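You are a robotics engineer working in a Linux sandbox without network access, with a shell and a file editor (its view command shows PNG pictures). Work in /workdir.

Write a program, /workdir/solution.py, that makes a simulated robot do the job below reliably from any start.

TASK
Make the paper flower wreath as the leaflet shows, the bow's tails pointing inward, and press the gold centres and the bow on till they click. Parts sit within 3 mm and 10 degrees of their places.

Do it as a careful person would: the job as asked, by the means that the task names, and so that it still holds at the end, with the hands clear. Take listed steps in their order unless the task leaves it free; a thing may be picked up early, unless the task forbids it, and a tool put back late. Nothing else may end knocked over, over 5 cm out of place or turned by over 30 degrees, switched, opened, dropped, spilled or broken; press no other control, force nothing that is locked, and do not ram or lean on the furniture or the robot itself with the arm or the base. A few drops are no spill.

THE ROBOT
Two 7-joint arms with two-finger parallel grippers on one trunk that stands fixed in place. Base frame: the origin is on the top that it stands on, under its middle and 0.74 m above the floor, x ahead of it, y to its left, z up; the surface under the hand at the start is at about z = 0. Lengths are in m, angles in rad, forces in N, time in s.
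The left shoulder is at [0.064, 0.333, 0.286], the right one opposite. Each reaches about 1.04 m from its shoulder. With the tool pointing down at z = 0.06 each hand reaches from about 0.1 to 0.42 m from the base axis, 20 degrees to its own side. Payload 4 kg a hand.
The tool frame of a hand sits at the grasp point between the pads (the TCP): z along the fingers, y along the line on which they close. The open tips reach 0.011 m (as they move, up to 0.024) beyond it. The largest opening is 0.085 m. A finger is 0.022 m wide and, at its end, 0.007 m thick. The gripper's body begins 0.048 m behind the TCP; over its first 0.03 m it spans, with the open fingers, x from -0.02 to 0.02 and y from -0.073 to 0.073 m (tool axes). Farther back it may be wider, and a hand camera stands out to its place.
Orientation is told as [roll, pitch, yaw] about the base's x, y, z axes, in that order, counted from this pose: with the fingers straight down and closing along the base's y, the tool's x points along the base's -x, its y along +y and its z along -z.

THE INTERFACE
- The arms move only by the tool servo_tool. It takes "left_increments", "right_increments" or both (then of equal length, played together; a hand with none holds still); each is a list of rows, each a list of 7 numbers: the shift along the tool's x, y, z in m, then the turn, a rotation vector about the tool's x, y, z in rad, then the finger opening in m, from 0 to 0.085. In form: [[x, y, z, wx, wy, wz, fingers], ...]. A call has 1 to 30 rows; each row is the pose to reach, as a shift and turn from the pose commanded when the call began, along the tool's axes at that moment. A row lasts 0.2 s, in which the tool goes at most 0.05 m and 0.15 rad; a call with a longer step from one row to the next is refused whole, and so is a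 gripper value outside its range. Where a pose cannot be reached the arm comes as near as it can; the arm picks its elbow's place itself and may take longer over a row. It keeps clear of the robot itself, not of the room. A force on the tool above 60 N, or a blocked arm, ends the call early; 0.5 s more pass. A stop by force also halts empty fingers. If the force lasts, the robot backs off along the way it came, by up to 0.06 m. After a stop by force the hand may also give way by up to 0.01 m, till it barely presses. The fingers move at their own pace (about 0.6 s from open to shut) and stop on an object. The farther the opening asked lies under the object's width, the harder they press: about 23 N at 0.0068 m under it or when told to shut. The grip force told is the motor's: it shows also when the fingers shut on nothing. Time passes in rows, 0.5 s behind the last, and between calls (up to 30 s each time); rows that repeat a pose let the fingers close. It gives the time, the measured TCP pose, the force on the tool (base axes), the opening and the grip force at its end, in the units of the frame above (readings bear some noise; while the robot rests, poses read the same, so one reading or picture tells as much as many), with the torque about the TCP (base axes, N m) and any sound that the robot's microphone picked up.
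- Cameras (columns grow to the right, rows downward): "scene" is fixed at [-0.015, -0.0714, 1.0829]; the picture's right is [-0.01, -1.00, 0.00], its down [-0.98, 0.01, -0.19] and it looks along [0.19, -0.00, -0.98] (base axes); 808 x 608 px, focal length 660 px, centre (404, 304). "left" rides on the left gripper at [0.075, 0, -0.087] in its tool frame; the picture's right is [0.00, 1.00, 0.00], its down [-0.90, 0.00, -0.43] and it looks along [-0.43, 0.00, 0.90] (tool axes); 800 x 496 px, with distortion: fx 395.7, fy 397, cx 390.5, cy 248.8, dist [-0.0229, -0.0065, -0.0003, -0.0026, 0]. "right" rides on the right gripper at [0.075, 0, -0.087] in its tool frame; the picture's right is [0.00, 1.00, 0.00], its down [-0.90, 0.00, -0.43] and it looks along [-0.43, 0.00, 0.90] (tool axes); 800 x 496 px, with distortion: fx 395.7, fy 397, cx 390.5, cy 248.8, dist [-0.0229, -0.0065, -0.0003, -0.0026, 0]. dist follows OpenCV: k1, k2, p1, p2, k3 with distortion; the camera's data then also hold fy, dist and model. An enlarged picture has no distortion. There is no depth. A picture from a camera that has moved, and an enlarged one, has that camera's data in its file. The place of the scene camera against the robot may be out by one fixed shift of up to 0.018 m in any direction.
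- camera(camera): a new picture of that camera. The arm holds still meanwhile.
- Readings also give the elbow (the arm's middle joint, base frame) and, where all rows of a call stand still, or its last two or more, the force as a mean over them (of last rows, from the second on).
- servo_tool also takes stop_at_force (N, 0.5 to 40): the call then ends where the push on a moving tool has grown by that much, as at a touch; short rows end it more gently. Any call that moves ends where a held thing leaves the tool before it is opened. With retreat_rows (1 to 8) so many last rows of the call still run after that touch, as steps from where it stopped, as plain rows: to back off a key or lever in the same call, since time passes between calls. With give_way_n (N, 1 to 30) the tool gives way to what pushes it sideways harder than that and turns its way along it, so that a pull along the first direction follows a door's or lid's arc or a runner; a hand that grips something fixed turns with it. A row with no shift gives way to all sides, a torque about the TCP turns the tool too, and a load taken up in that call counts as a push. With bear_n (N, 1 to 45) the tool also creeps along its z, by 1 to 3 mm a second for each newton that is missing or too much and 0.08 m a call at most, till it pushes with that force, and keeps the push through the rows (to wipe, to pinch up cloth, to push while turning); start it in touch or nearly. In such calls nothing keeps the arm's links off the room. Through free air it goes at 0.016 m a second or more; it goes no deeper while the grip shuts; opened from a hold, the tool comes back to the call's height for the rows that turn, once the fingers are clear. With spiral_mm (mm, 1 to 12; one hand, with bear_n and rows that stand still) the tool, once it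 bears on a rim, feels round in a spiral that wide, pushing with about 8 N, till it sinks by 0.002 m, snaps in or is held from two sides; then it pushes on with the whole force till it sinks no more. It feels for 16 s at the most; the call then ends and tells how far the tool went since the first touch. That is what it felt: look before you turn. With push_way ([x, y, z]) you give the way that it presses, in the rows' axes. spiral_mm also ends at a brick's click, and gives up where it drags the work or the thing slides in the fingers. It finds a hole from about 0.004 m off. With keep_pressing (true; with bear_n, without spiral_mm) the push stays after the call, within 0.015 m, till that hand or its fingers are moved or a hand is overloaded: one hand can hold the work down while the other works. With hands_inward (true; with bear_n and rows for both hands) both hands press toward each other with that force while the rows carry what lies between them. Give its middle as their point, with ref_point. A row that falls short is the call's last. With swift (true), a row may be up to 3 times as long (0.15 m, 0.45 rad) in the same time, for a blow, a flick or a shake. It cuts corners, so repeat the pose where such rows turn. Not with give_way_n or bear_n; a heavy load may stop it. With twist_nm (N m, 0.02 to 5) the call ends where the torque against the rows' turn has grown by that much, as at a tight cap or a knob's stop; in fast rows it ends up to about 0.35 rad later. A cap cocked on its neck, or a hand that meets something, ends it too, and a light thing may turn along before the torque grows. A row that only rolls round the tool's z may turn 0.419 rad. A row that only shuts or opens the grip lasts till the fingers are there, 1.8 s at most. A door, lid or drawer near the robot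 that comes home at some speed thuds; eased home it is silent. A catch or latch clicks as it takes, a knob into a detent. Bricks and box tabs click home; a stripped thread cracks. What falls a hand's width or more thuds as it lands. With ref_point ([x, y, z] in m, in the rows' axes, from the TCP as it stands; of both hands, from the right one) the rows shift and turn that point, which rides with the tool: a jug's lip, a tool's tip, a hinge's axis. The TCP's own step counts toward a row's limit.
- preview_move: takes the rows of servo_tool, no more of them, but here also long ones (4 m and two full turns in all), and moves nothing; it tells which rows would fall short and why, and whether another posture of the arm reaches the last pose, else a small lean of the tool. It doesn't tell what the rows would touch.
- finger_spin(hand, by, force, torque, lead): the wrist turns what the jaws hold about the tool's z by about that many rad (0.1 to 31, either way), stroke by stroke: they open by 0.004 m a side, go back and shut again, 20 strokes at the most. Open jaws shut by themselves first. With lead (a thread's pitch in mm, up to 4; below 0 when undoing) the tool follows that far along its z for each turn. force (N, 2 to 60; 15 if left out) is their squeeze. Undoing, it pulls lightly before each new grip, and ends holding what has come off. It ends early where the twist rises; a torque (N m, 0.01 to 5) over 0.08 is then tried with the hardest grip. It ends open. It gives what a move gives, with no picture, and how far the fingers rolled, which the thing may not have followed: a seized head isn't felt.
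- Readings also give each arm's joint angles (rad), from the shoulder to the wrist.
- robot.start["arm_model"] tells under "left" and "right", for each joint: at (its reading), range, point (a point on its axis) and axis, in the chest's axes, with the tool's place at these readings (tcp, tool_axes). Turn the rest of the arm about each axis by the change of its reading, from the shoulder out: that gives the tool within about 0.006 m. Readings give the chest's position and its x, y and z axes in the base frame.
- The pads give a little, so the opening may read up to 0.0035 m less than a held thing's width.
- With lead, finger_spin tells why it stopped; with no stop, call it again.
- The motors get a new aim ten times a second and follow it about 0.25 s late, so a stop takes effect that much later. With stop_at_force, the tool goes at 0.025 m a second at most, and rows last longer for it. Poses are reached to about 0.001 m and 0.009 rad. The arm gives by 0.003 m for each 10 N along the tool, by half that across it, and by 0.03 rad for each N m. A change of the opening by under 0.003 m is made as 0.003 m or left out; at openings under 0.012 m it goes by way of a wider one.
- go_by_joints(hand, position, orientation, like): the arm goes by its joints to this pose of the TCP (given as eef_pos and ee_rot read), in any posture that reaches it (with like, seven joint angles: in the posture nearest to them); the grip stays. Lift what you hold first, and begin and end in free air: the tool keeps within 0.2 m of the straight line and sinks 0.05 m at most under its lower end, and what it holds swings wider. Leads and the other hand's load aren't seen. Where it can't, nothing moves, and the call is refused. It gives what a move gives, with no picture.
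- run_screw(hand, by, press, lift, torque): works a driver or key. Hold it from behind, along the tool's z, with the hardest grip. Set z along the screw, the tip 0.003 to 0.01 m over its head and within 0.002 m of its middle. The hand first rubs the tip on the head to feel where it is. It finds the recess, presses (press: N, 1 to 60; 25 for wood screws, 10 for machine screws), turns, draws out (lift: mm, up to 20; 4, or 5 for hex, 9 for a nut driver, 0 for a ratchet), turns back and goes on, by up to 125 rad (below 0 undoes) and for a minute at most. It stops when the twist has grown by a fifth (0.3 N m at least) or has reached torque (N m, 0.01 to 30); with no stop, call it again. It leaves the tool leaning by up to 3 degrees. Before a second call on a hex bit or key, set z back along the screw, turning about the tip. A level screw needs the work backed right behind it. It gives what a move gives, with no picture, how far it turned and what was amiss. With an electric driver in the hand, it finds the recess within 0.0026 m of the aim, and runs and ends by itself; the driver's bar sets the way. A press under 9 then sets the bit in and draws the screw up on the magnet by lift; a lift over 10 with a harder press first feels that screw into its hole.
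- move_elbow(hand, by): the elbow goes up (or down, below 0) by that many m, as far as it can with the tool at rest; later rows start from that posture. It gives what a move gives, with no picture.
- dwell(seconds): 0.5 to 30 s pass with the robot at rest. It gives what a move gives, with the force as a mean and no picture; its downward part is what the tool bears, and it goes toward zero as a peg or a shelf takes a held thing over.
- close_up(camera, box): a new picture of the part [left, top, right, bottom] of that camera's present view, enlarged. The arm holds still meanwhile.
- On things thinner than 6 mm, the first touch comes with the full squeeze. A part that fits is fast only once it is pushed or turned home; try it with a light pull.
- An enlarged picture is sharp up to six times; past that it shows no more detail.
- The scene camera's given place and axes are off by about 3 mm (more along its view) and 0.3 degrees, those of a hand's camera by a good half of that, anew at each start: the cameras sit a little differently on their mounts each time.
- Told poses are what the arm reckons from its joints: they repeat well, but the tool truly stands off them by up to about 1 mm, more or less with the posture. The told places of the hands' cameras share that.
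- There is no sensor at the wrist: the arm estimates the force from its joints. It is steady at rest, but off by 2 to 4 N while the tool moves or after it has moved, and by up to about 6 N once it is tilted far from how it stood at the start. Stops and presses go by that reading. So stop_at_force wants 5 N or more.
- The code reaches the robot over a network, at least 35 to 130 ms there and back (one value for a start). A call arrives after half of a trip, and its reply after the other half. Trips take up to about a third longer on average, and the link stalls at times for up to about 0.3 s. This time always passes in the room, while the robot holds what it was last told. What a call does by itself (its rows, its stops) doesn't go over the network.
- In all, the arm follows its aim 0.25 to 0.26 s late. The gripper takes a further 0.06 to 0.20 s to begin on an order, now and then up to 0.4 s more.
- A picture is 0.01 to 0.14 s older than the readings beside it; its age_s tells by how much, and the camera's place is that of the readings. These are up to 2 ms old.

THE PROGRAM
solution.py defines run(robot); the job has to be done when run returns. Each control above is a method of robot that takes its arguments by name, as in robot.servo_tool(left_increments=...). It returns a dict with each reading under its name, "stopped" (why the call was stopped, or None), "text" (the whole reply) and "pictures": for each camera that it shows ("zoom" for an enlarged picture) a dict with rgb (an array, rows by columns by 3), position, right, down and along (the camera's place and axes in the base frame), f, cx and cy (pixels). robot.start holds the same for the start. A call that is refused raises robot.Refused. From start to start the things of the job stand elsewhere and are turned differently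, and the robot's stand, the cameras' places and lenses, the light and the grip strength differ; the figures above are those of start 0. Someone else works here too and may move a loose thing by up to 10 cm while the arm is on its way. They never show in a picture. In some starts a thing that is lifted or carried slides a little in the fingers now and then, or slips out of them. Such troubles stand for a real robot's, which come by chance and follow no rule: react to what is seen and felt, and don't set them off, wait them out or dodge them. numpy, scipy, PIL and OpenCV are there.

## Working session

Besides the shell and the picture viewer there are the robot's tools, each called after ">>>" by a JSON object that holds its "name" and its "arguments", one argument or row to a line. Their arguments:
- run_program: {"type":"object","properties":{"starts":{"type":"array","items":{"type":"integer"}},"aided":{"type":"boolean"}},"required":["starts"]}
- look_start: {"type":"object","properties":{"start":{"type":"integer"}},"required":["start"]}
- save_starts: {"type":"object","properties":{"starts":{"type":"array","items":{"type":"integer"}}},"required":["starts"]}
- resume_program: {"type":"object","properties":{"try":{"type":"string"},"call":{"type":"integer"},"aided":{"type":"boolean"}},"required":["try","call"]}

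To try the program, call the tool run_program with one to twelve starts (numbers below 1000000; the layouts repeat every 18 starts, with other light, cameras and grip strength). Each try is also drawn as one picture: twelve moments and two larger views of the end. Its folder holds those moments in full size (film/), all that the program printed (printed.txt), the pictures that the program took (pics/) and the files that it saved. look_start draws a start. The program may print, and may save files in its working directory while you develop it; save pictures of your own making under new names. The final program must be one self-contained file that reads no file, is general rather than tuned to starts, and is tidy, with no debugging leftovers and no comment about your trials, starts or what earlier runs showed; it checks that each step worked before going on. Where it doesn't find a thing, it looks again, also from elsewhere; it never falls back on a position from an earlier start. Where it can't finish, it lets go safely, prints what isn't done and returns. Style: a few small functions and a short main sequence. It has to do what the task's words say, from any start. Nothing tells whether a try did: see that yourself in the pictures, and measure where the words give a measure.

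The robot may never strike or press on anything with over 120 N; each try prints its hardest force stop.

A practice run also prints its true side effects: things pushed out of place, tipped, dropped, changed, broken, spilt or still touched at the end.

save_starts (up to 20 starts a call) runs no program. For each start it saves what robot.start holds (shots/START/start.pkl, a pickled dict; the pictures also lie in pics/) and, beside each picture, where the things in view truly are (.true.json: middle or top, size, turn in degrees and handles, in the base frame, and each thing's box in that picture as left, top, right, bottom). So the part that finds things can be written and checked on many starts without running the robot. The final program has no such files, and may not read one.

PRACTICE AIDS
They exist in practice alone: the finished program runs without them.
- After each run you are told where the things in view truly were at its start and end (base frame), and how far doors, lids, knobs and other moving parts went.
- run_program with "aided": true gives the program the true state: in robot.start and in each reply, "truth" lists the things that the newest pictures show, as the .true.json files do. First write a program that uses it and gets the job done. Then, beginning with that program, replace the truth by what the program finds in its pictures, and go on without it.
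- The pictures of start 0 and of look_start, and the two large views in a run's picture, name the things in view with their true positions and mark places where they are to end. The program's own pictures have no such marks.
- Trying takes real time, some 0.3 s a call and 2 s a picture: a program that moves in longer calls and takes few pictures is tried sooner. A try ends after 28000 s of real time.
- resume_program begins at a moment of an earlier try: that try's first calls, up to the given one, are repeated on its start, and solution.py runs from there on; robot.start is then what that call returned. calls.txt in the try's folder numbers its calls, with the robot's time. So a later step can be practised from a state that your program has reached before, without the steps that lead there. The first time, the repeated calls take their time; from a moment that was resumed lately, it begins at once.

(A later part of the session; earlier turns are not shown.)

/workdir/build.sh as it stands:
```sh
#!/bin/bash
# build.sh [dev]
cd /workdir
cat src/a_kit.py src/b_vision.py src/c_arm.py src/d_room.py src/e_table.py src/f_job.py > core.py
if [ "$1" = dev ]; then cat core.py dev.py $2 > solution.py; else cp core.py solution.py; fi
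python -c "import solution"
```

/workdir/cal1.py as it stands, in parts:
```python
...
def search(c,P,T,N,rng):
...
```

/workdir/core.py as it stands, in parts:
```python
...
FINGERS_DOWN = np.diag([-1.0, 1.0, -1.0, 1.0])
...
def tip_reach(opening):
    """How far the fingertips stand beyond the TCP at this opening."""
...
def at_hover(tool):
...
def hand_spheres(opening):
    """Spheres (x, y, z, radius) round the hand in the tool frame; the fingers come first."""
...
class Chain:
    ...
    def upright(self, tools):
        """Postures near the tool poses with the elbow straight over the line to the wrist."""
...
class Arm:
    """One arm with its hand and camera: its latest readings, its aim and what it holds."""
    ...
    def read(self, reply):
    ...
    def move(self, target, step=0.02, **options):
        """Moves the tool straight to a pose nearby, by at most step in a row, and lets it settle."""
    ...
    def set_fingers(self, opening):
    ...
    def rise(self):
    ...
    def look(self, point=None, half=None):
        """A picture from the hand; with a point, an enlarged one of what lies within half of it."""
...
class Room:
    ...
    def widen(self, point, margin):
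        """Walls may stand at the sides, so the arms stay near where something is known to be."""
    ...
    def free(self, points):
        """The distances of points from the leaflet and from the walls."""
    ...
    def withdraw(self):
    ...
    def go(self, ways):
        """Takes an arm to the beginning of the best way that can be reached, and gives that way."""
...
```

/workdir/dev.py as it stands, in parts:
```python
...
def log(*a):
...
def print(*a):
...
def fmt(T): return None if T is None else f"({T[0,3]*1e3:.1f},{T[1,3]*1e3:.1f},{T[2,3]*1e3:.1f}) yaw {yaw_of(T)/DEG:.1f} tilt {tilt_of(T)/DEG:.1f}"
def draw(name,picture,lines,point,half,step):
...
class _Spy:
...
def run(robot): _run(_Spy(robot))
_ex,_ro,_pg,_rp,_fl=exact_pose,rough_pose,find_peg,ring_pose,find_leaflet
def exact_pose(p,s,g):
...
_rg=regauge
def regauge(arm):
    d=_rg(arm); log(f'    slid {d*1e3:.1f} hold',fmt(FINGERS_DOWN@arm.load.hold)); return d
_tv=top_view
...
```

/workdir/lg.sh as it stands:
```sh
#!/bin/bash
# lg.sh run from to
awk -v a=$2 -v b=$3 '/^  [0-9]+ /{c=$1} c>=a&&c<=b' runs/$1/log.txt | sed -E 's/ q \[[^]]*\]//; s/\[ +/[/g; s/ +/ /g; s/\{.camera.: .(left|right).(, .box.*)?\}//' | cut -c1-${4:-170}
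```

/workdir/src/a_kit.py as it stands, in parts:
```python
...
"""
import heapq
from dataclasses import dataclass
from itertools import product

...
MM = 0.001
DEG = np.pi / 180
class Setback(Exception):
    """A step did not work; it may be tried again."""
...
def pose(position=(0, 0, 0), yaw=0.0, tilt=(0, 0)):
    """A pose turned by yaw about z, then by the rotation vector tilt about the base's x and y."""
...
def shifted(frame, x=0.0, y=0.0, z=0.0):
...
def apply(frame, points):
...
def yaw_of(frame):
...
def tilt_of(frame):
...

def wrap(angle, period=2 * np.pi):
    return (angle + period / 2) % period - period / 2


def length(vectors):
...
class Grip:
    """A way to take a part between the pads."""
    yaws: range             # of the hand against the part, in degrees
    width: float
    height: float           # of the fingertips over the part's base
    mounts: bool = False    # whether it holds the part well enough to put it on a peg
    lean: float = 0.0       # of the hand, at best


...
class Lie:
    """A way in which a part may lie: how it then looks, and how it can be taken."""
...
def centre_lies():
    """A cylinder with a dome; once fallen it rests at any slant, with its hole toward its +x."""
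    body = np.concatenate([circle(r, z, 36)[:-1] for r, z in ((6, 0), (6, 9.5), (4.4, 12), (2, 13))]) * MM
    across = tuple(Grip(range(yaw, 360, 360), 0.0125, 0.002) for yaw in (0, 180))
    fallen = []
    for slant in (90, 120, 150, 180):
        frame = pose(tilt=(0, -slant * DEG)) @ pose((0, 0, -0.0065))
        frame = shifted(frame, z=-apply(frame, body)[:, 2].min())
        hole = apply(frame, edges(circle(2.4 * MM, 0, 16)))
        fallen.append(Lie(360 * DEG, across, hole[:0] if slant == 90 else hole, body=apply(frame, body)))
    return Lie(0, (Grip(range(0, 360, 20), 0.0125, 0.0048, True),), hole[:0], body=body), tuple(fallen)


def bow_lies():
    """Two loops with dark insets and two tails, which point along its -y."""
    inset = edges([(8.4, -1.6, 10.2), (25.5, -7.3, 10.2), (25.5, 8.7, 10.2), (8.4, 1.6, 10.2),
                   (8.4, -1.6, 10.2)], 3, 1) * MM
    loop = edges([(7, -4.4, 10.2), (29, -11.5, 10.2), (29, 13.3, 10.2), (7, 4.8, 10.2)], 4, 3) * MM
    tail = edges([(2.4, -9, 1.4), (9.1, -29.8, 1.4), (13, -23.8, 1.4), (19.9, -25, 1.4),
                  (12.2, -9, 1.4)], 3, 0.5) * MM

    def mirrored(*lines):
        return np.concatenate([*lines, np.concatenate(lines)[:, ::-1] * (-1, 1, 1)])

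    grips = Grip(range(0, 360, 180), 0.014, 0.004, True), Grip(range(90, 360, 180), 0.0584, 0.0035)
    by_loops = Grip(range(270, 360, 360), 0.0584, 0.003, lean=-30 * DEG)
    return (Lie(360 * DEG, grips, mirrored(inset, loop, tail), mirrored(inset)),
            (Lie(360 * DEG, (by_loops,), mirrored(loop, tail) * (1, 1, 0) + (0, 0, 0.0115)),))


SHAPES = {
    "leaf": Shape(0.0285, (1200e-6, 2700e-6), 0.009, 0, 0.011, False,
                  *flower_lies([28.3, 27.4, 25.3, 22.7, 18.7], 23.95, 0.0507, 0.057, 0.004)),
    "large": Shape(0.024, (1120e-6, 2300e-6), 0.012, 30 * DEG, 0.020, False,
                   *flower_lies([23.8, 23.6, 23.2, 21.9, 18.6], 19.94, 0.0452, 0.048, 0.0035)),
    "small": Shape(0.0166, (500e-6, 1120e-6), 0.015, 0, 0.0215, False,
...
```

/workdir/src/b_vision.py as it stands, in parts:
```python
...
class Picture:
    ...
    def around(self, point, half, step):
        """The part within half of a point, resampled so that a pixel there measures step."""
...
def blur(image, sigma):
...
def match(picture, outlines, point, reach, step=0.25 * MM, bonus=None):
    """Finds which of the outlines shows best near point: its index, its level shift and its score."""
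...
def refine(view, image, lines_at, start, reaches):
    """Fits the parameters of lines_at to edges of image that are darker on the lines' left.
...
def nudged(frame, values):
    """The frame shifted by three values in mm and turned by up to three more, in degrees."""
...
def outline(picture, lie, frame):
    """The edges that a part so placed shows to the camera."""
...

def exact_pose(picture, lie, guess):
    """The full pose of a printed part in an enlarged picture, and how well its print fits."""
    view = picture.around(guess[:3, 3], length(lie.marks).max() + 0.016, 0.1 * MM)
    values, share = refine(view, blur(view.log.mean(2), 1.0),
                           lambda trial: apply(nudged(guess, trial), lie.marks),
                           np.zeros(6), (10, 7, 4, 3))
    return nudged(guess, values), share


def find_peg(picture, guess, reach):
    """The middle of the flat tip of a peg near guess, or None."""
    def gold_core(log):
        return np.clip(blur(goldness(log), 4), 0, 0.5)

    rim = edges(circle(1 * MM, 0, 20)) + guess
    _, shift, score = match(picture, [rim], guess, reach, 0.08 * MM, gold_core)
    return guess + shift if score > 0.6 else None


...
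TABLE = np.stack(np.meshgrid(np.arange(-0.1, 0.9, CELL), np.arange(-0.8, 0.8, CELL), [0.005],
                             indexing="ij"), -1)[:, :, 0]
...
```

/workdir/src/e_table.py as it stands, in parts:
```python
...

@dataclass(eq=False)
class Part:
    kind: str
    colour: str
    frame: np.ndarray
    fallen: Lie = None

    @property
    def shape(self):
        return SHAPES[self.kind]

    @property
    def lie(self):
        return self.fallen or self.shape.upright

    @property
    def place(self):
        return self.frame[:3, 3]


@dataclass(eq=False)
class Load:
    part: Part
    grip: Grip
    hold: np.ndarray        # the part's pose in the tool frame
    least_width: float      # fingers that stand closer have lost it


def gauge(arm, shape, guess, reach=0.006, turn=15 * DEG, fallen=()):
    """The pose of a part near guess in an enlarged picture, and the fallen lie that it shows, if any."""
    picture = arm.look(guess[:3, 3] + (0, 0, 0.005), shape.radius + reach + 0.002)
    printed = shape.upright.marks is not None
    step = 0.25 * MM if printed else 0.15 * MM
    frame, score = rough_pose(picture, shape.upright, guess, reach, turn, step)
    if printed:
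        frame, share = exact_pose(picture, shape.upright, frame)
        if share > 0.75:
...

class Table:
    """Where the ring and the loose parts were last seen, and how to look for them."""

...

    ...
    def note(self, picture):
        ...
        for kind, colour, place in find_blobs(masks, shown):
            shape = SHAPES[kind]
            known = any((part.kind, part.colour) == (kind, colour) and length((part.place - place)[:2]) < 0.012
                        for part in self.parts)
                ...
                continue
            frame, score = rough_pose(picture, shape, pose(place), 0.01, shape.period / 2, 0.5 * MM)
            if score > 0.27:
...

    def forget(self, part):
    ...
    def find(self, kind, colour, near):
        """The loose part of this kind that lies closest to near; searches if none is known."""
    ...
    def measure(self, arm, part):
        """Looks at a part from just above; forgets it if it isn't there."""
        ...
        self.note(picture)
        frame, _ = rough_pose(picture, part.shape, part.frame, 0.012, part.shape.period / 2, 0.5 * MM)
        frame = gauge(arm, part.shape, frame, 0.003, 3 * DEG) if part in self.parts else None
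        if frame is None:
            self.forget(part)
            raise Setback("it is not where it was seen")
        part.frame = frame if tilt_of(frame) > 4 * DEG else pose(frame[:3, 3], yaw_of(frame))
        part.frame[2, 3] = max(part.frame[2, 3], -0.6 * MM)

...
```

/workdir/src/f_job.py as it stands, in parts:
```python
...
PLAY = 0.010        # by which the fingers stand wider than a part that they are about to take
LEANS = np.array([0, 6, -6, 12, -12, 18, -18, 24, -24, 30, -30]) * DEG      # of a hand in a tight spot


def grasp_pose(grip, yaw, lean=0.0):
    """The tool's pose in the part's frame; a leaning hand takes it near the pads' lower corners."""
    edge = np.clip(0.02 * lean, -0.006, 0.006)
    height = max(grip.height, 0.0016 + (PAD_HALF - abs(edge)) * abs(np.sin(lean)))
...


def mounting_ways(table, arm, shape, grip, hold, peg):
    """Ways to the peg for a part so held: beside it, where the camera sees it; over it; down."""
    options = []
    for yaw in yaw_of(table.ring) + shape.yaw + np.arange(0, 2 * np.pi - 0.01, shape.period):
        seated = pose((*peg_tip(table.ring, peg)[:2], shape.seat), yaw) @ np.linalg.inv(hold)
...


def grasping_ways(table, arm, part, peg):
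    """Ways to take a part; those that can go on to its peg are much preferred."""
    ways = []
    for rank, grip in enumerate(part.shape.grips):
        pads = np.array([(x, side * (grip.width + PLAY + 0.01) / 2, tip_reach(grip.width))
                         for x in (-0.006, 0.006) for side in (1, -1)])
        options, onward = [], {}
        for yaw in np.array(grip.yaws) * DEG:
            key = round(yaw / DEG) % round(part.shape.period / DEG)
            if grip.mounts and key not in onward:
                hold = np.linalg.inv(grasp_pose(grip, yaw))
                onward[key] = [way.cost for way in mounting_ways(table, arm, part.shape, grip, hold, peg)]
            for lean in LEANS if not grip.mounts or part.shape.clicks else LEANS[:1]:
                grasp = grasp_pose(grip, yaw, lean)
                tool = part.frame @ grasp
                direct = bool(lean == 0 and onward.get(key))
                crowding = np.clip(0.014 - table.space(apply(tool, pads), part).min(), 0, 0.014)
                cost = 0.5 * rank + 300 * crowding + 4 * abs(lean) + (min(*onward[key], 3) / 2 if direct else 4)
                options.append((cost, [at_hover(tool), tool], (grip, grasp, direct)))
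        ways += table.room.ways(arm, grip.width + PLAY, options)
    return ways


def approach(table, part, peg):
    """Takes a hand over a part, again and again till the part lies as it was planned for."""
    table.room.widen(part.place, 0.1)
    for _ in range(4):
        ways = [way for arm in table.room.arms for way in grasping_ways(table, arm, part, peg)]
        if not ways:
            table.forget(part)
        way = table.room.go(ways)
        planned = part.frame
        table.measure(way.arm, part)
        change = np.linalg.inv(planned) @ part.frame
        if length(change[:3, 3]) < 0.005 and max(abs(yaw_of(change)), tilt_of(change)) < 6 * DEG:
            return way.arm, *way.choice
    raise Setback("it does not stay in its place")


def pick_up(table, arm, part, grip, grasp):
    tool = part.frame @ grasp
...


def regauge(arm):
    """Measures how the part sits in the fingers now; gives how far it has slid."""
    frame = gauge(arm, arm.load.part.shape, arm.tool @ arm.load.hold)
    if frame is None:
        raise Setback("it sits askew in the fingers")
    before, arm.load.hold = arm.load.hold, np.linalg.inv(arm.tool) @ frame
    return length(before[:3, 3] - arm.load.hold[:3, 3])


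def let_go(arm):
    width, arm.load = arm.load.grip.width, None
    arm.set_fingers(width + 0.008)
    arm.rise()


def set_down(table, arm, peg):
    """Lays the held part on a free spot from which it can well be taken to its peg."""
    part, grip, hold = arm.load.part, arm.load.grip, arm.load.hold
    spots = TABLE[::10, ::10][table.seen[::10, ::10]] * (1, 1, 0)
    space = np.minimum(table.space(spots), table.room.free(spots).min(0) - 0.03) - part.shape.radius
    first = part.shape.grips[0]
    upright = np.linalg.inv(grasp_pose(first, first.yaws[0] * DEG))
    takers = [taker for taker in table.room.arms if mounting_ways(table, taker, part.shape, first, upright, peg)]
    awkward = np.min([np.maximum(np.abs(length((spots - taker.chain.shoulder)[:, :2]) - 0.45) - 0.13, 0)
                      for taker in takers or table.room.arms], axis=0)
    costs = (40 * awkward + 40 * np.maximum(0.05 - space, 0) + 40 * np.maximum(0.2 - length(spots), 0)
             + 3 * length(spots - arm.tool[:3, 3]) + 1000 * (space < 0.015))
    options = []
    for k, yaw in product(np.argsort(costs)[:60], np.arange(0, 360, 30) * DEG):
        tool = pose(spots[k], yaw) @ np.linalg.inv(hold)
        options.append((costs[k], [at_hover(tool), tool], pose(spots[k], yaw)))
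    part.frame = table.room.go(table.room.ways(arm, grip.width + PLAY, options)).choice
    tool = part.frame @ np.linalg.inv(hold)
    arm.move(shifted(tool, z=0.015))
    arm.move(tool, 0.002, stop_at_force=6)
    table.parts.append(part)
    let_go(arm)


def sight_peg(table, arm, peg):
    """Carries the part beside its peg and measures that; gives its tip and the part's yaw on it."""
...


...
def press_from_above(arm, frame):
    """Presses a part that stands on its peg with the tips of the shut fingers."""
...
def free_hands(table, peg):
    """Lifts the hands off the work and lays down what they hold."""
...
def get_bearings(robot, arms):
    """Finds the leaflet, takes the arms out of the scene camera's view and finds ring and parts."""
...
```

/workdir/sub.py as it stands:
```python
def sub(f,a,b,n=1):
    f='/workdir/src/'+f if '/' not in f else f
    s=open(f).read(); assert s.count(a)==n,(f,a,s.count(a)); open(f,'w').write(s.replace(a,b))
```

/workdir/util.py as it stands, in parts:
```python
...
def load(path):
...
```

```bash
cd /workdir && python - <<'EOF'
from sub import sub
s=open('src/e_table.py').read()
a=s.index('@dataclass(eq=False)\nclass Part:'); b=s.index('class Table:')
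s=s[:a]+'''class Part:
    """A part with the pose and the lie in which it was last seen."""

    def __init__(self, kind, colour, frame):
        self.kind, self.colour, self.frame = kind, colour, frame
        self.shape, self.lie = SHAPES[kind], SHAPES[kind].upright

    @property
    def place(self):
        return self.frame[:3, 3]

    @property
    def fallen(self):
        return self.lie is not self.shape.upright

    def gauge(self, arm, reach=0.006, turn=15 * DEG, others=()):
        """Measures it in an enlarged picture, upright or in one of the other lies; tells if it shows."""
        picture = arm.look(self.place + (0, 0, 0.005), self.shape.radius + reach + 0.002)
        lies = (self.shape.upright, *others)
        frames, scores = zip(*(close_pose(picture, lie, self.frame, reach, turn) for lie in lies))
        best = np.argmax([scores[0] + 0.04, *scores[1:]])
        if scores[best] > 0.55:
            self.lie, self.frame = lies[best], frames[best]
        return scores[best] > 0.55


@dataclass(eq=False)
class Load:
    part: Part
    grip: Grip
    hold: np.ndarray        # the part's pose in the tool frame
    least_width: float      # fingers that stand closer have lost it


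'''+s[b:]
open('src/e_table.py','w').write(s)
sub('e_table.py',"rough_pose(picture, shape, pose(place), 0.01, shape.period / 2, 0.5 * MM)","rough_pose(picture, SHAPES[kind].upright, pose(place), 0.01)")
sub('e_table.py',"            shape = SHAPES[kind]\n","")
sub('e_table.py','''        frame, _ = rough_pose(picture, part.shape, part.frame, 0.012, part.shape.period / 2, 0.5 * MM)
        frame = gauge(arm, part.shape, frame, 0.003, 3 * DEG) if part in self.parts else None
        if frame is None:
            self.forget(part)
            raise Setback("it is not where it was seen")
        part.frame = frame if tilt_of(frame) > 4 * DEG else pose(frame[:3, 3], yaw_of(frame))
        part.frame[2, 3]''','''        part.frame, _ = rough_pose(picture, part.lie, part.frame, 0.012)
        if part not in self.parts or not part.gauge(arm, 0.004, np.pi, part.shape.fallen):
            self.forget(part)
            raise Setback("it is not where it was seen")
        if tilt_of(part.frame) < 4 * DEG:
            part.frame = pose(part.place, yaw_of(part.frame))
        part.frame[2, 3]''')
sub('b_vision.py','''def exact_pose(picture, lie, guess):
    """The full pose of a printed part in an enlarged picture, and how well its print fits."""
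    view = picture.around(guess[:3, 3], length(lie.marks).max() + 0.016, 0.1 * MM)
    values, share = refine(view, blur(view.log.mean(2), 1.0),
                           lambda trial: apply(nudged(guess, trial), lie.marks),
                           np.zeros(6), (10, 7, 4, 3))
    return nudged(guess, values), share
''','''def close_pose(picture, lie, guess, reach, turn):
    """The pose of a part in an enlarged picture, and its score; a print gives height and tilt, too."""
    frame, score = rough_pose(picture, lie, guess, reach, turn, 0.25 * MM if lie.body is None else 0.15 * MM)
    if lie.marks is None:
        return frame, score
    view = picture.around(frame[:3, 3], length(lie.marks).max() + 0.016, 0.1 * MM)
    values, share = refine(view, blur(view.log.mean(2), 1.0),
                           lambda trial: apply(nudged(frame, trial), lie.marks), np.zeros(6), (10, 7, 4, 3))
    return nudged(frame, values), share * (share > 0.75)
''')

sub('f_job.py','''LEANS = np.array([0, 6, -6, 12, -12, 18, -18, 24, -24, 30, -30]) * DEG      # of a hand in a tight spot
''','''LEANS = np.arange(-30, 31, 6) * DEG     # that a hand may have as it takes a part
TIPPED = 75 * DEG                       # lean of a hand that lets a fallen part tip back onto its base
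''')
sub('f_job.py',"edge = np.clip(0.02 * lean, -0.006, 0.006)","edge = np.clip(0.025 * lean, -0.009, 0.009)")
sub('f_job.py',"np.arange(0, 2 * np.pi - 0.01, shape.period)","np.arange(0, 2 * np.pi - 0.01, shape.upright.period or 20 * DEG)")
s=open('src/f_job.py').read()
a=s.index('def grasping_ways('); b=s.index('def pick_up(')
s=s[:a]+'''def grasping_ways(table, arm, part, peg):
    """Ways to take a part; those that can go on to its peg are much preferred."""
    ways = []
    for rank, grip in enumerate(part.lie.grips):
        pads = np.array([(x, side * (grip.width + PLAY + 0.01) / 2, tip_reach(grip.width))
                         for x in (-0.006, 0.006) for side in (1, -1)])
        options, onward = [], {}
        for yaw in grip.yaws:
            key = yaw % round(part.lie.period / DEG or 1)
            if grip.mounts and key not in onward:
                hold = np.linalg.inv(grasp_pose(grip, yaw * DEG))
                onward[key] = [way.cost for way in mounting_ways(table, arm, part.shape, grip, hold, peg)]
            for lean in LEANS if not grip.mounts or part.shape.clicks else [0]:
                grasp = grasp_pose(grip, yaw * DEG, lean)
                tool = part.frame @ grasp
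                direct = bool(lean == 0 and onward.get(key))
                crowding = np.clip(0.014 - table.space(apply(tool, pads), part).min(), 0, 0.014)
                cost = rank + 300 * crowding + 4 * abs(lean - grip.lean)
                cost += min(*onward[key], 3) / 2 if direct else 4
                options.append((cost, [at_hover(tool), tool], (grip, grasp, direct)))
        ways += table.room.ways(arm, grip.width + PLAY, options)
    return ways


def approach(table, part, peg):
    """Takes a hand over a part, again and again till the part lies as it was planned for."""
    table.room.widen(part.place, 0.1)
    for _ in range(4):
        ways = [way for arm in table.room.arms for way in grasping_ways(table, arm, part, peg)]
        if not ways:
            table.forget(part)
        way = table.room.go(ways)
        lie, planned = part.lie, part.frame
        table.measure(way.arm, part)
        if part.lie is lie and agree(planned, part.frame, 0.005, 6 * DEG):
            return way.arm, *way.choice
    raise Setback("it does not stay in its place")


'''+s[b:]
a=s.index('def regauge('); b=s.index('def sight_peg(')
s=s[:a]+'''def regauge(arm):
    """Measures how the part sits in the fingers now."""
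    part = arm.load.part
    part.frame = arm.tool @ arm.load.hold
    if not part.gauge(arm):
        raise Setback("it sits askew in the fingers")
    arm.load.hold = np.linalg.inv(arm.tool) @ part.frame


def let_go(arm, opening):
    arm.load = None
    arm.set_fingers(opening)
    arm.rise()


def free_spots(table, arm, peg):
    """The best spots (cost, place) for the held part: clear ones from which it can go to its peg."""
    shape = arm.load.part.shape
    spots = TABLE[::10, ::10][table.seen[::10, ::10]] * (1, 1, 0)
    space = np.minimum(table.space(spots), table.room.free(spots).min(0) - 0.03) - shape.radius
    grip = shape.upright.grips[0]
    hold = np.linalg.inv(grasp_pose(grip, 0))
    takers = [taker for taker in table.room.arms if mounting_ways(table, taker, shape, grip, hold, peg)]
    awkward = np.min([np.maximum(np.abs(length((spots - taker.chain.shoulder)[:, :2]) - 0.45) - 0.13, 0)
                      for taker in takers or table.room.arms], axis=0)
    costs = (40 * awkward + 40 * np.maximum(0.05 - space, 0) + 40 * np.maximum(0.2 - length(spots), 0)
             + 3 * length(spots - arm.tool[:3, 3]) + 1000 * (space < 0.015))
    return [(costs[k], spots[k]) for k in np.argsort(costs)[:80]]


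def set_down(table, arm, peg):
    """Lays the held part on a free spot; a fallen one is stood on edge, so that it tips over."""
    part, width = arm.load.part, arm.load.grip.width
    release, opening = np.linalg.inv(arm.load.hold), width + 0.008
    if part.fallen:
        radius, opening = part.shape.radius, 2 * part.shape.radius + 0.015
        release = pose((-radius, 0, max(radius - 0.003, 0.016)), tilt=(0, TIPPED)) @ FINGERS_DOWN
        release = release @ pose((0, 0, -tip_reach(width)))
    hand = hand_spheres(opening)
    low = hand[apply(release, hand[:, :3])[:, 2] - hand[:, 3] < 0.033]
    options = []
    for (cost, spot), yaw in product(free_spots(table, arm, peg), np.arange(0, 360, 30) * DEG):
        tool = pose(spot, yaw) @ release
        crowding = max(0, (low[:, 3] - table.space(apply(tool, low[:, :3]))).max())
        options.append((cost + 500 * crowding, [at_hover(tool), tool], pose(spot, yaw)))
    frame = table.room.go(table.room.ways(arm, opening, options)).choice
    arm.move(shifted(frame @ release, z=0.015))
    arm.move(frame @ release, 0.002, stop_at_force=6)
    table.parts.append(Part(part.kind, part.colour, frame))
    let_go(arm, opening)


'''+s[b:]
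open('src/f_job.py','w').write(s)
sub('f_job.py','''    let_go(arm)
    part.frame = pose((*tip[:2], part.shape.seat), yaw)
    if part.shape.clicks and not arm.clicked:
        press_from_above(arm, part.frame)
    if arm.clicked:
        return
    frame = gauge(arm, part.shape, part.frame)
    if frame is None:
        raise Setback("it is not on its peg")
    error = np.linalg.inv(part.frame) @ frame
    if part.shape.clicks or length(error[:3, 3]) > 0.003 or max(abs(yaw_of(error)), tilt_of(error)) > 8 * DEG:
        part.frame = frame
''','''    let_go(arm, arm.load.grip.width + 0.008)
    part.frame = seated = pose((*tip[:2], part.shape.seat), yaw)
    if part.shape.clicks and not arm.clicked:
        press_from_above(arm, seated)
    if arm.clicked:
        return
    if not part.gauge(arm):
        raise Setback("it is not on its peg")
    if part.shape.clicks or not agree(seated, part.frame, 0.003, 8 * DEG):
''')
sub('a_kit.py','''def wrap(''','''def agree(a, b, distance, angle):
    """Whether two poses differ by less than a distance and an angle."""
    change = np.linalg.inv(a) @ b
    return length(change[:3, 3]) < distance and max(abs(yaw_of(change)), tilt_of(change)) < angle


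def wrap(''')
s=open('dev.py').read()
a=s.index('_ex,_ro,'); b=s.index('def find_peg(')
s=s[:a]+'''_cp,_ro,_pg,_rp,_fl=close_pose,rough_pose,find_peg,ring_pose,find_leaflet
def close_pose(p,s,g,*a):
    f,sh=_cp(p,s,g,*a)
    if s.marks is not None: log('    exact',fmt(f),round(sh,2))
    if sh>0.55 or s.marks is not None:
        r=0.016 if s.body is not None else length(s.outline).max()+0.008
        draw('close%d'%(sh*100),p,outline(p,s,f) if s.marks is None else apply(f,s.marks),g[:3,3]+(0,0,0.005),r,r/160)
    return f,sh
def rough_pose(p,s,g,*a):
    f,sc=_ro(p,s,g,*a); log('    rough',fmt(g),'->',fmt(f),round(float(sc),2))
    return f,sc
'''+s[b:]
s=s.replace("d=_rg(arm); log(f'    slid {d*1e3:.1f} hold',fmt(FINGERS_DOWN@arm.load.hold)); return d","h=arm.load.hold; _rg(arm); log(f'    slid {length(h[:3,3]-arm.load.hold[:3,3])*1e3:.1f} hold',fmt(FINGERS_DOWN@arm.load.hold))")
open('dev.py','w').write(s)
EOF
./build.sh dev; cat > t_g.py <<'EOF'
from t_lie import *
# gold scores in the fingers at the finer step
for run in [r[5:] for r in glob.glob('runs/012_*')]:
    L=open(f'runs/{run}/log.txt').read().split('\n'); kind=None; o=[]
    for i,l in enumerate(L):
        m=re.match(r"=== STEP \('(\w+)'",l)
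        if m: kind=m[1]
        m=re.match(r'  (\d+) close_up',l)
        if m and kind=='centre' and i+2<len(L) and 'slid' in L[i+2]:
            g=re.search(r'rough \(([^)]*)\) yaw ([-\d.]+).*-> \(([^)]*)\) yaw ([-\d.]+) tilt [\d.]+ ([\d.]+)',L[i+1])
            f,s=close_pose(pic(run,int(m[1])),SHAPES['centre'].upright,pose(np.array(g[1].split(','),float)/1e3),0.006,0.2)
            o.append(f'{g[5]}>{s:.2f}')
    print(run,*o)
EOF
python t_g.py
```

```text
012_start14 0.79>0.77 0.69>0.73 0.76>0.75 0.76>0.76 0.76>0.75 0.77>0.74 0.76>0.81 0.68>0.76 0.79>0.83
012_start6 0.69>0.73 0.7>0.74 0.75>0.77 0.79>0.75 0.79>0.73 0.78>0.77 0.7>0.73 0.7>0.76 0.77>0.79
012_start13 0.79>0.83 0.71>0.76 0.78>0.79 0.78>0.82 0.78>0.81 0.79>0.78 0.77>0.82 0.68>0.77 0.78>0.83
012_start7
012_start9 0.72>0.78 0.71>0.77 0.76>0.78 0.77>0.80 0.77>0.80 0.77>0.79 0.75>0.78 0.74>0.78 0.79>0.81
012_start15 0.72>0.70 0.7>0.72 0.76>0.72 0.76>0.72 0.8>0.73 0.81>0.75 0.75>0.70 0.74>0.73 0.76>0.72
012_start11 0.75>0.81 0.71>0.76 0.72>0.75 0.76>0.80 0.72>0.77 0.81>0.83 0.75>0.76 0.71>0.76 0.8>0.81
012_start17 0.77>0.81 0.7>0.75 0.73>0.75 0.76>0.83 0.69>0.78 0.79>0.83 0.78>0.81 0.75>0.80 0.78>0.82
012_start12 0.74>0.72 0.65>0.65 0.77>0.79 0.76>0.76 0.67>0.68 0.81>0.78 0.79>0.82 0.7>0.76 0.79>0.80
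012_start5 0.77>0.82 0.71>0.78 0.78>0.79 0.77>0.76 0.77>0.78 0.79>0.76 0.77>0.75 0.74>0.72 0.77>0.74
012_start8 0.76>0.81 0.68>0.75 0.69>0.73 0.8>0.82 0.78>0.80 0.76>0.77 0.72>0.77 0.68>0.75 0.73>0.77
012_start16
```

```bash
cd /workdir && python - <<'EOF'
from sub import sub
sub('f_job.py','''    frame = table.room.go(table.room.ways(arm, opening, options)).choice
    arm.move(shifted(frame @ release, z=0.015))
    arm.move(frame @ release, 0.002, stop_at_force=6)
    table.parts.append(Part(part.kind, part.colour, frame))
''','''    part.frame = table.room.go(table.room.ways(arm, opening, options)).choice
    arm.move(shifted(part.frame @ release, z=0.015))
    arm.move(part.frame @ release, 0.002, stop_at_force=6)
    part.lie = part.shape.upright
    table.parts.append(part)
''')
sub('a_kit.py','''    by_loops = Grip(range(270, 360, 360), 0.0584, 0.003, lean=-30 * DEG)
''','''    by_loops = tuple(Grip((yaw,), 0.0584, 0.003, lean=-30 * DEG) for yaw in (270, 90))
''')
sub('a_kit.py',"Lie(360 * DEG, (by_loops,), mirrored","Lie(360 * DEG, by_loops, mirrored")
sub('a_kit.py',"Grip(range(yaw, 360, 360), 0.0125, 0.002)","Grip((yaw,), 0.0125, 0.002)")
sub('a_kit.py',"    yaws: range             # of","    yaws: Sequence          # of")
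sub('a_kit.py',"import heapq\n","import heapq\nfrom collections.abc import Sequence\n")
EOF
cat > x3.py <<'EOF'

# experiment: tip parts over, then right them again
def run(robot):
    global TIPPED
    robot=_Spy(robot)
    arms=[Arm(robot,'left'),Arm(robot,'right')]
    table=get_bearings(robot,arms)
    for kind,colour,g,pl,lean in (('small','blue',1,-30,80),('leaf','green',1,-30,80),('large','red',1,-30,80),('bow','purple',0,-30,80),('centre','gold',0,0,70),('centre','gold',0,-24,65)):
        try:
            part=table.find(kind,colour,table.ring[:3,3])
            grip=part.lie.grips[g]
            for _ in range(2):
                ways=[]
                for arm in arms:
                    opts=[(0,[at_hover(part.frame@grasp_pose(grip,y*DEG,pl*DEG)),part.frame@grasp_pose(grip,y*DEG,pl*DEG)],(grip,grasp_pose(grip,y*DEG,pl*DEG),False)) for y in grip.yaws]
                    ways+=table.room.ways(arm,grip.width+PLAY,opts)
                way=table.room.go(ways); table.measure(way.arm,part)
            pick_up(table,way.arm,part,grip,way.choice[1])
            part.lie=part.shape.fallen[0]; TIPPED=lean*DEG; set_down(table,way.arm,'red')
        except (Setback,ValueError) as e:
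            print(kind,'not tipped',e); TIPPED=75*DEG; free_hands(table,'red'); continue
        TIPPED=75*DEG
        for n in range(6):
            try:
                free_hands(table,'red')
                part=table.find(kind,colour,part.place)
                arm,grip,grasp,direct=approach(table,part,'red')
                print(kind,'lie',(part.shape.upright,*part.shape.fallen).index(part.lie))
                if not part.fallen: break
                pick_up(table,arm,part,grip,grasp); print('width',arm.width,'lean',round(tilt_of(arm.tool)/DEG))
                set_down(table,arm,'red')
            except Setback as e: print(kind,e)
    table.room.withdraw()
EOF
./build.sh dev x3.py
```

```text
(no output)
```

>>> {"name": "run_program", "arguments": {
  "starts": [1,4],
  "aided": true
}}

```text
start 1: the program ran to its end; ended at 685 s after 363 calls; force stops 0; side effects: none; picture: runs/017_start1/film.png
truly, at the start (base frame, m): wreath ring middle [0.32, -0.12, 0.012], turned -90.0 degrees; leaf rosette middle [0.131, -0.085, 0.005], turned 100.0 degrees; large white flower middle [0.075, -0.217, 0.004], turned -104.0 degrees; small white flower middle [0.486, 0.204, 0.003], turned 7.0 degrees; leaf rosette middle [0.464, -0.419, 0.005], turned 165.0 degrees; large red flower middle [0.4, -0.31, 0.004], turned 144.0 degrees; small red flower middle [0.149, -0.169, 0.003], turned 157.0 degrees; leaf rosette middle [0.155, 0.157, 0.005], turned -29.0 degrees; large blue flower middle [0.3, -0.37, 0.004], turned -88.0 degrees; small blue flower middle [0.332, 0.19, 0.003], turned -18.0 degrees; gold flower centre middle [0.137, 0.012, 0.006], turned -137.0 degrees; gold flower centre middle [0.301, 0.056, 0.006], turned 156.0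 degrees; gold flower centre middle [0.449, -0.133, 0.006], turned 77.0 degrees; purple paper bow middle [0.334, -0.485, 0.006], turned 23.0 degrees; wreath leaflet middle [0.58, -0.129, 0.133], turned -93.0 degrees
truly, at the end (base frame, m): wreath ring middle [0.32, -0.12, 0.012], turned -90.0 degrees; leaf rosette middle [0.302, 0.164, 0.005], turned 150.0 degrees; large white flower middle [0.075, -0.217, 0.004], turned -104.0 degrees; small white flower middle [0.486, 0.204, 0.003], turned 7.0 degrees; leaf rosette middle [0.464, -0.419, 0.005], turned 165.0 degrees; large red flower middle [0.276, 0.162, 0.009], turned -99.0 degrees; small red flower middle [0.149, -0.169, 0.003], turned 157.0 degrees; leaf rosette middle [0.155, 0.157, 0.005], turned -29.0 degrees; large blue flower middle [0.3, -0.37, 0.004], turned -88.0 degrees; small blue flower middle [0.406, 0.302, 0.003], turned -137.0 degrees; gold flower centre middle [0.137, 0.012, 0.006], turned -137.0 degrees; gold flower centre middle [0.362, 0.1, 0.006], turned -35.0 degrees; gold flower centre middle [0.386, 0.156, 0.006], turned 153.0 degrees; purple paper bow middle [0.277, -0.514, 0.006], turned 24.0 degrees
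[45] small lie 1
[49] small the fingers did not close on it
[53] small lie 1
[57] small the fingers did not close on it
[61] small lie 1
[65] small the part left the fingers
[78] small lie 1
[82] small the part left the fingers
[95] small lie 1
[99] width 0.0129 lean 24
[116] small lie 0
[154] leaf it is not where it was seen
[160] leaf lie 0
[188] large it is not where it was seen
[194] large it is not where it was seen
[200] large it is not where it was seen
[206] large it is not where it was seen
[212] large it is not where it was seen
[218] large it is not where it was seen
[231] bow not tipped the fingers did not close on it
[261] centre it is not where it was seen
[270] centre lie 1
[274] width 0.0121 lean 0
[291] centre it is not where it was seen
[297] centre lie 1
[301] width 0.0121 lean 0
[317] centre lie 1
[321] width 0.0125 lean 0
[334] centre it is not where it was seen
[362] centre lie 0

start 4: the program ran to its end; ended at 1130 s after 491 calls; force stops 0; side effects: none; picture: runs/017_start4/film.png
truly, at the start (base frame, m): wreath ring middle [0.262, -0.013, 0.012], turned -90.0 degrees; leaf rosette middle [0.318, 0.398, 0.005], turned 153.0 degrees; large white flower middle [0.402, -0.009, 0.004], turned -87.0 degrees; small white flower middle [0.405, 0.078, 0.003], turned -87.0 degrees; leaf rosette middle [0.072, -0.102, 0.005], turned -33.0 degrees; large red flower middle [0.334, 0.148, 0.004], turned 54.0 degrees; small red flower middle [0.311, -0.148, 0.003], turned -1.0 degrees; leaf rosette middle [0.193, 0.362, 0.005], turned 60.0 degrees; large blue flower middle [0.438, -0.255, 0.004], turned -149.0 degrees; small blue flower middle [0.04, 0.192, 0.003], turned 134.0 degrees; gold flower centre middle [0.251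, 0.221, 0.006], turned -75.0 degrees; gold flower centre middle [0.132, 0.182, 0.006], turned 109.0 degrees; gold flower centre middle [0.356, -0.18, 0.006], turned 100.0 degrees; purple paper bow middle [0.131, -0.214, 0.006], turned -133.0 degrees; wreath leaflet middle [0.551, 0.03, 0.133], turned -90.0 degrees
truly, at the end (base frame, m): wreath ring middle [0.262, -0.013, 0.012], turned -90.0 degrees; leaf rosette middle [0.318, 0.398, 0.005], turned 153.0 degrees; large white flower middle [0.402, -0.009, 0.004], turned -87.0 degrees; small white flower middle [0.405, 0.078, 0.003], turned -87.0 degrees; leaf rosette middle [-0.103, -0.16, 0.005], turned 29.0 degrees; large red flower middle [0.392, 0.32, 0.004], turned 3.0 degrees; small red flower middle [0.311, -0.148, 0.003], turned -1.0 degrees; leaf rosette middle [0.193, 0.362, 0.005], turned 60.0 degrees; large blue flower middle [0.438, -0.255, 0.004], turned -149.0 degrees; small blue flower middle [-0.105, 0.187, 0.003], turned 130.0 degrees; gold flower centre middle [0.251, 0.221, 0.006], turned -75.0 degrees; gold flower centre middle [0.132, 0.182, 0.006], turned 109.0 degrees; gold flower centre middle [0.356, -0.18, 0.006], turned 100.0 degrees; purple paper bow middle [-0.126, -0.201, 0.006], turned 144.0 degrees
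[44] small lie 1
[48] width 0.0129 lean 24
[65] small lie 0
[105] leaf it is not where it was seen
[115] leaf lie 0
[146] large lie 1
[150] width 0.0129 lean 24
[170] large lie 0
[199] bow it is not where it was seen
[260] bow it is nowhere to be seen
[317] bow it is nowhere to be seen
[373] bow it is nowhere to be seen
[428] bow it is nowhere to be seen
[481] bow it is nowhere to be seen
[485] centre not tipped it is not where it was seen
[489] centre not tipped it is not where it was seen
```

```bash
cd /workdir && ./lg.sh 017_start1 46 49 130| grep -v rough; ./lg.sh 017_start1 62 65 130 | grep -v rough;  ./lg.sh 017_start1 96 112 130| grep -v rough; ./lg.sh 017_start1 143 190 150 | grep -v "rough"
```

```text
 46 t99 se r [406.6 259. 48.4] [0. -24.2 132.1] w 25.0 g 0.0 F [1.6, 0.5, -0.2] 
 47 t102 se r [406.8 259.4 28.5] [0. -24.2 132. ] w 25.0 g 0.1 F [1.8, 0.7, 1.0] 
 48 t103 se r [407.5 259.7 30.7] [-0.2 -24.2 132.1] w 11.3 g 0.5 F [1.9, 1.0, 2.6] 
 49 t104 se r [406.3 259.1 28.5] [0. -24.1 132. ] w 25.4 g 0.1 F [1.5, 1.1, -0.4] 
!! small the fingers did not close on it
 62 t120 se r [406.1 263.3 48.6] [0. -24. 132.] w 24.6 g 0.1 F [0.9, 0.8, -0.3] 
 63 t123 se r [405.9 263.3 28.5] [0. -24.1 132. ] w 24.6 g 0.0 F [1.2, 1.5, -1.1] 
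 64 t124 se r [406.4 263.7 30.3] [-0.1 -24.1 132.1] w 12.5 g 1.8 F [1.2, 1.3, 1.5] 
 65 t126 se r [406.1 263.3 74.9] [0. -24.1 132. ] w 11.3 g 0.0 F [1.4, 1.0, -0.6] 
!! small the part left the fingers
 96 t171 se l [403.1 262.3 48.6] [-0.1 -24. 99. ] w 24.6 g 0.1 F [-1.0, 0.9, 2.6] 
 97 t173 se l [403.2 262.1 28.3] [-0.1 -24. 99. ] w 24.6 g 0.0 F [-1.4, 1.2, 2.7] 
 98 t174 se l [403.7 261.9 30.5] [-0.2 -23.9 98.9] w 12.9 g 2.6 F [-1.7, 0.9, 4.9] 
 99 t176 se l [403.3 262.7 75.1] [-0.1 -24. 99. ] w 12.9 g 3.1 F [-0.5, 1.3, 1.5] 
!! width 0.0129 lean 24
100 go_by_joints REFUSED it found no way there; nothing moved {'hand': 'left', 'position': [0.4092451571543314, 0.2124737482435912
101 go_by_joints REFUSED it found no way there; nothing moved {'hand': 'left', 'position': [0.4251578559938908, 0.1396739306002674
 102 t188 go l [433.1 271.8 156.8] [44. 68.9 -78.1] w 12.9 g 3.0 F [-0.9, 0.3, 1.1] 
 103 t189 go l [396.2 294.5 74.9] [0. 74.9 -120.2] w 12.9 g 3.5 F [-2.0, 0.0, 3.0] 
 way left cost 1.8 clear [135.482 81.661 108.215] 
 104 t190 se l [396.7 294.1 37.2] [0.2 74.9 -119.6] w 12.9 g 3.0 F [-1.1, 0.4, 1.9] 
 105 t193 se l [397. 294.2 29.5] [0.2 74.8 -119.7] w 12.9 g 3.5 F [-2.1, 0.4, 4.5] {'stopped': "stopped in row 7 (left hand): the 
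 106 t194 se l [396.7 294.5 29.3] [0.2 74.7 -119.7] w 48.4 g 0.0 F [-2.1, 0.2, 3.3] 
 107 t196 se l [395.9 293.8 74.7] [0.2 74.8 -119.7] w 48.4 g 0.1 F [-1.3, 0.6, 0.9] 
 108 t198 se l [396.6 293.6 74.4] [0.2 74.8 -119.7] w 41.7 g 0.1 F [-1.7, 1.2, 0.9] 
 109 t201 go l [252.2 356.4 93.9] [37. 38.6 -19.5] w 41.7 g 0.0 F [-1.3, 0.4, 2.1] 
 110 t203 go l [330.1 256.6 110. ] [0.1 0.1 49.9] w 41.7 g 0.1 F [-2.4, 1.3, 0.8] 
 111 t205 go l [400.2 300.6 75. ] [0.2 0.2 59.8] w 41.7 g 0.2 F [-1.2, 0.4, 1.7] 
 way left cost 0.9 clear [182.107 31.639 217.068] width 0.0316 direct True
 112 camera 
 143 t267 go r [320.1 -259.3 220.3] [-0.1 0. -164.9] w 72.2 g 0.1 F [0.6, 0.8, -0.3] 
 144 t269 go r [320.4 -479.1 420.3] [-0.1 -0.1 149.9] w 72.2 g 0.0 F [-0.5, 0.1, -0.6] 
 145 t271 se l [358.6 302.4 419.7] [-0.2 0.1 175.1] w 60.5 g 0.0 F [-0.6, -0.2, 0.5] 
 146 t274 go l [386.4 208.4 227.5] [-0.4 0.3 177.5] w 60.5 g 0.1 F [0.6, 1.5, 2.0] 
 147 t276 go l [299.9 159.8 75. ] [-0.3 0. 180. ] w 60.5 g 0.1 F [-0.5, 1.5, 1.2] 
 way left cost 0.5 clear [146.564 67.091 191.143] width 0.0507 direct True
 148 camera 
 149 close_up 
 exact (306.1,162.8,-1.4) yaw -87.0 tilt 4.2 0.0
 150 t279 se l [300. 159.8 74.8] [0. 0. -180.] w 24.6 g 0.1 F [-0.6, 0.1, 0.9] 
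 151 t280 go l [301.7 188.7 110.1] [0.2 0.2 -175.5] w 24.6 g 0.0 F [-0.2, 0.1, 1.2] 
 152 t282 go l [303.8 164. 74.9] [-0.1 -24.1 -150. ] w 24.6 g 0.1 F [0.4, 1.9, 1.3] 
 way left cost 4.1 clear [150.998 61.141 193.63 ] width 0.0148 direct False
 153 camera 
 154 close_up 
 exact (312.0,167.6,5.1) yaw -92.1 tilt 3.3 0.0
!! leaf it is not where it was seen
 155 t287 go l [359. 302.9 419.9] [0.2 0.2 175.1] w 24.6 g 0.0 F [0.4, -0.6, 1.5] 
 156 t288 se r [320.8 -478.8 420.1] [0. -0.1 150. ] w 61.2 g 0.0 F [-0.5, 0.0, -0.6] 
 157 t292 go r [453.3 -148.9 263.3] [0.8 -1. -119.9] w 61.2 g 0.1 F [1.1, -1.0, -1.3] 
 158 t294 go r [155.1 153.4 75.3] [-0.1 0. -30. ] w 61.2 g 0.2 F [2.4, -0.4, -0.7] 
 way right cost 0.7 clear [284.862 209.254 47.359] width 0.0507 direct True
 159 camera 
 160 close_up 
 exact (154.8,156.9,0.8) yaw 30.9 tilt 0.3 1.0
!! leaf lie 0
 161 t299 go r [455.2 -153.4 264.8] [0.8 -0.4 -120.3] w 61.2 g 0.0 F [0.6, -0.3, -0.2] 
 162 t302 go r [320.3 -479.3 420.1] [-0.3 -0.1 149.7] w 61.2 g 0.1 F [0.9, -0.9, -0.1] 
 163 t303 se l [359.2 302.7 419.6] [0.1 0.1 175.1] w 58.5 g 0.0 F [0.3, -0.7, 1.6] 
 164 t307 go l [532.9 53.6 291.9] [-13.7 -10.4 90.8] w 58.5 g 0.0 F [-1.0, 1.4, 1.4] 
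 165 t310 go l [396.7 -311.5 75.1] [0.1 -30.1 -6. ] w 58.5 g 0.1 F [0.9, 0.3, 1.5] 
 way left cost 0.5 clear [49.625 107.115 52.838] width 0.048 direct False
 166 camera 
 167 close_up 
 exact (400.6,-309.8,0.0) yaw 24.1 tilt 0.2 0.97
 168 t312 go l [397.7 -310. 75.2] [0. -30. -5.9] w 58.5 g 0.1 F [0.3, -0.4, 1.7] 
 way left cost 0.0 clear [49.102 107.026 53.669] width 0.048 direct False
 169 camera 
 170 close_up 
 exact (400.7,-309.9,0.2) yaw 24.1 tilt 0.1 1.0
 171 t314 se l [398.2 -309.8 47. ] [0. -30. -5.9] w 58.5 g 0.0 F [-0.4, 0.8, 1.3] 
 172 t316 se l [398.2 -309.7 26.7] [0. -30. -5.8] w 58.5 g 0.0 F [-0.5, 0.2, 2.3] 
 173 t318 se l [398.2 -309.6 26.7] [0. -30. -5.8] w 48.0 g 8.9 F [-0.4, 0.2, 2.5] 
 174 t320 se l [397.5 -309.1 74.7] [0. -30. -5.8] w 48.0 g 8.6 F [-0.8, 1.0, -0.3] 
 175 t327 go l [258.9 -17. 110.1] [0.1 -0.2 -43.3] w 48.0 g 8.6 F [1.0, -0.5, 2.6] 
 176 t330 go l [229. 124.5 93.5] [16.9 40.6 -70.5] w 48.0 g 8.6 F [-2.4, 0.3, 1.7] 
 177 t332 go l [305.4 125.6 145.5] [38.3 68.9 -83.1] w 48.0 g 8.5 F [-2.0, 0.8, 2.8] 
 178 t334 go l [281.1 163. 74.6] [1.7 79.9 -118.5] w 48.0 g 8.4 F [-2.0, 1.5, 2.5] 
 way left cost 2.8 clear [155.666 103.363 29.623] 
 179 t335 se l [281.3 162.9 39.8] [-0.1 80. -120.1] w 48.0 g 9.0 F [-2.2, 0.9, 3.0] 
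 180 t336 se l [281.7 163.2 37.7] [-0.1 79.8 -120.2] w 48.0 g 9.0 F [-2.3, 0.0, 2.2] {'stopped': "stopped in row 4 (left hand): the force on the tool 
 181 t338 se l [281.6 163.2 37.6] [0. 79.8 -120.1] w 62.8 g 0.0 F [-2.6, 0.4, 2.2] 
 182 t340 se l [281.2 162.4 74.5] [0. 79.8 -120.1] w 62.8 g 0.1 F [-1.9, 0.5, 2.0] 
 183 t341 se l [281.2 162.5 74.3] [-0.1 79.8 -120.2] w 55.0 g 0.0 F [-1.8, 0.5, 2.1] 
 184 t344 go l [228.7 207.2 82.8] [36.7 22.4 -21.2] w 55.0 g 0.0 F [-1.6, 1.2, 2.2] 
 185 t347 go l [314.5 133.7 150. ] [-14. 1.8 59.5] w 55.0 g 0.1 F [-0.2, 0.6, -0.1] 
 186 t349 go l [279.7 159.9 75.2] [-0.2 0. 60.2] w 55.0 g 0.0 F [0.5, 0.6, 1.2] 
 way left cost 0.6 clear [160.523 67.385 153.945] width 0.0452 direct True
 187 camera 
 188 close_up 
 exact (276.6,161.0,-2.4) yaw -99.4 tilt 3.8 0.0
!! large it is not where it was seen
 189 camera {'camera': 'scene'}
 190 t353 go l [277.8 157.6 240.7] [-0.2 0.2 90. ] w 55.0 g 0.0 F [-0.3, -0.5, 0.1] 
 way left cost 0.4 clear [262.028 34.418 164.868] 
```

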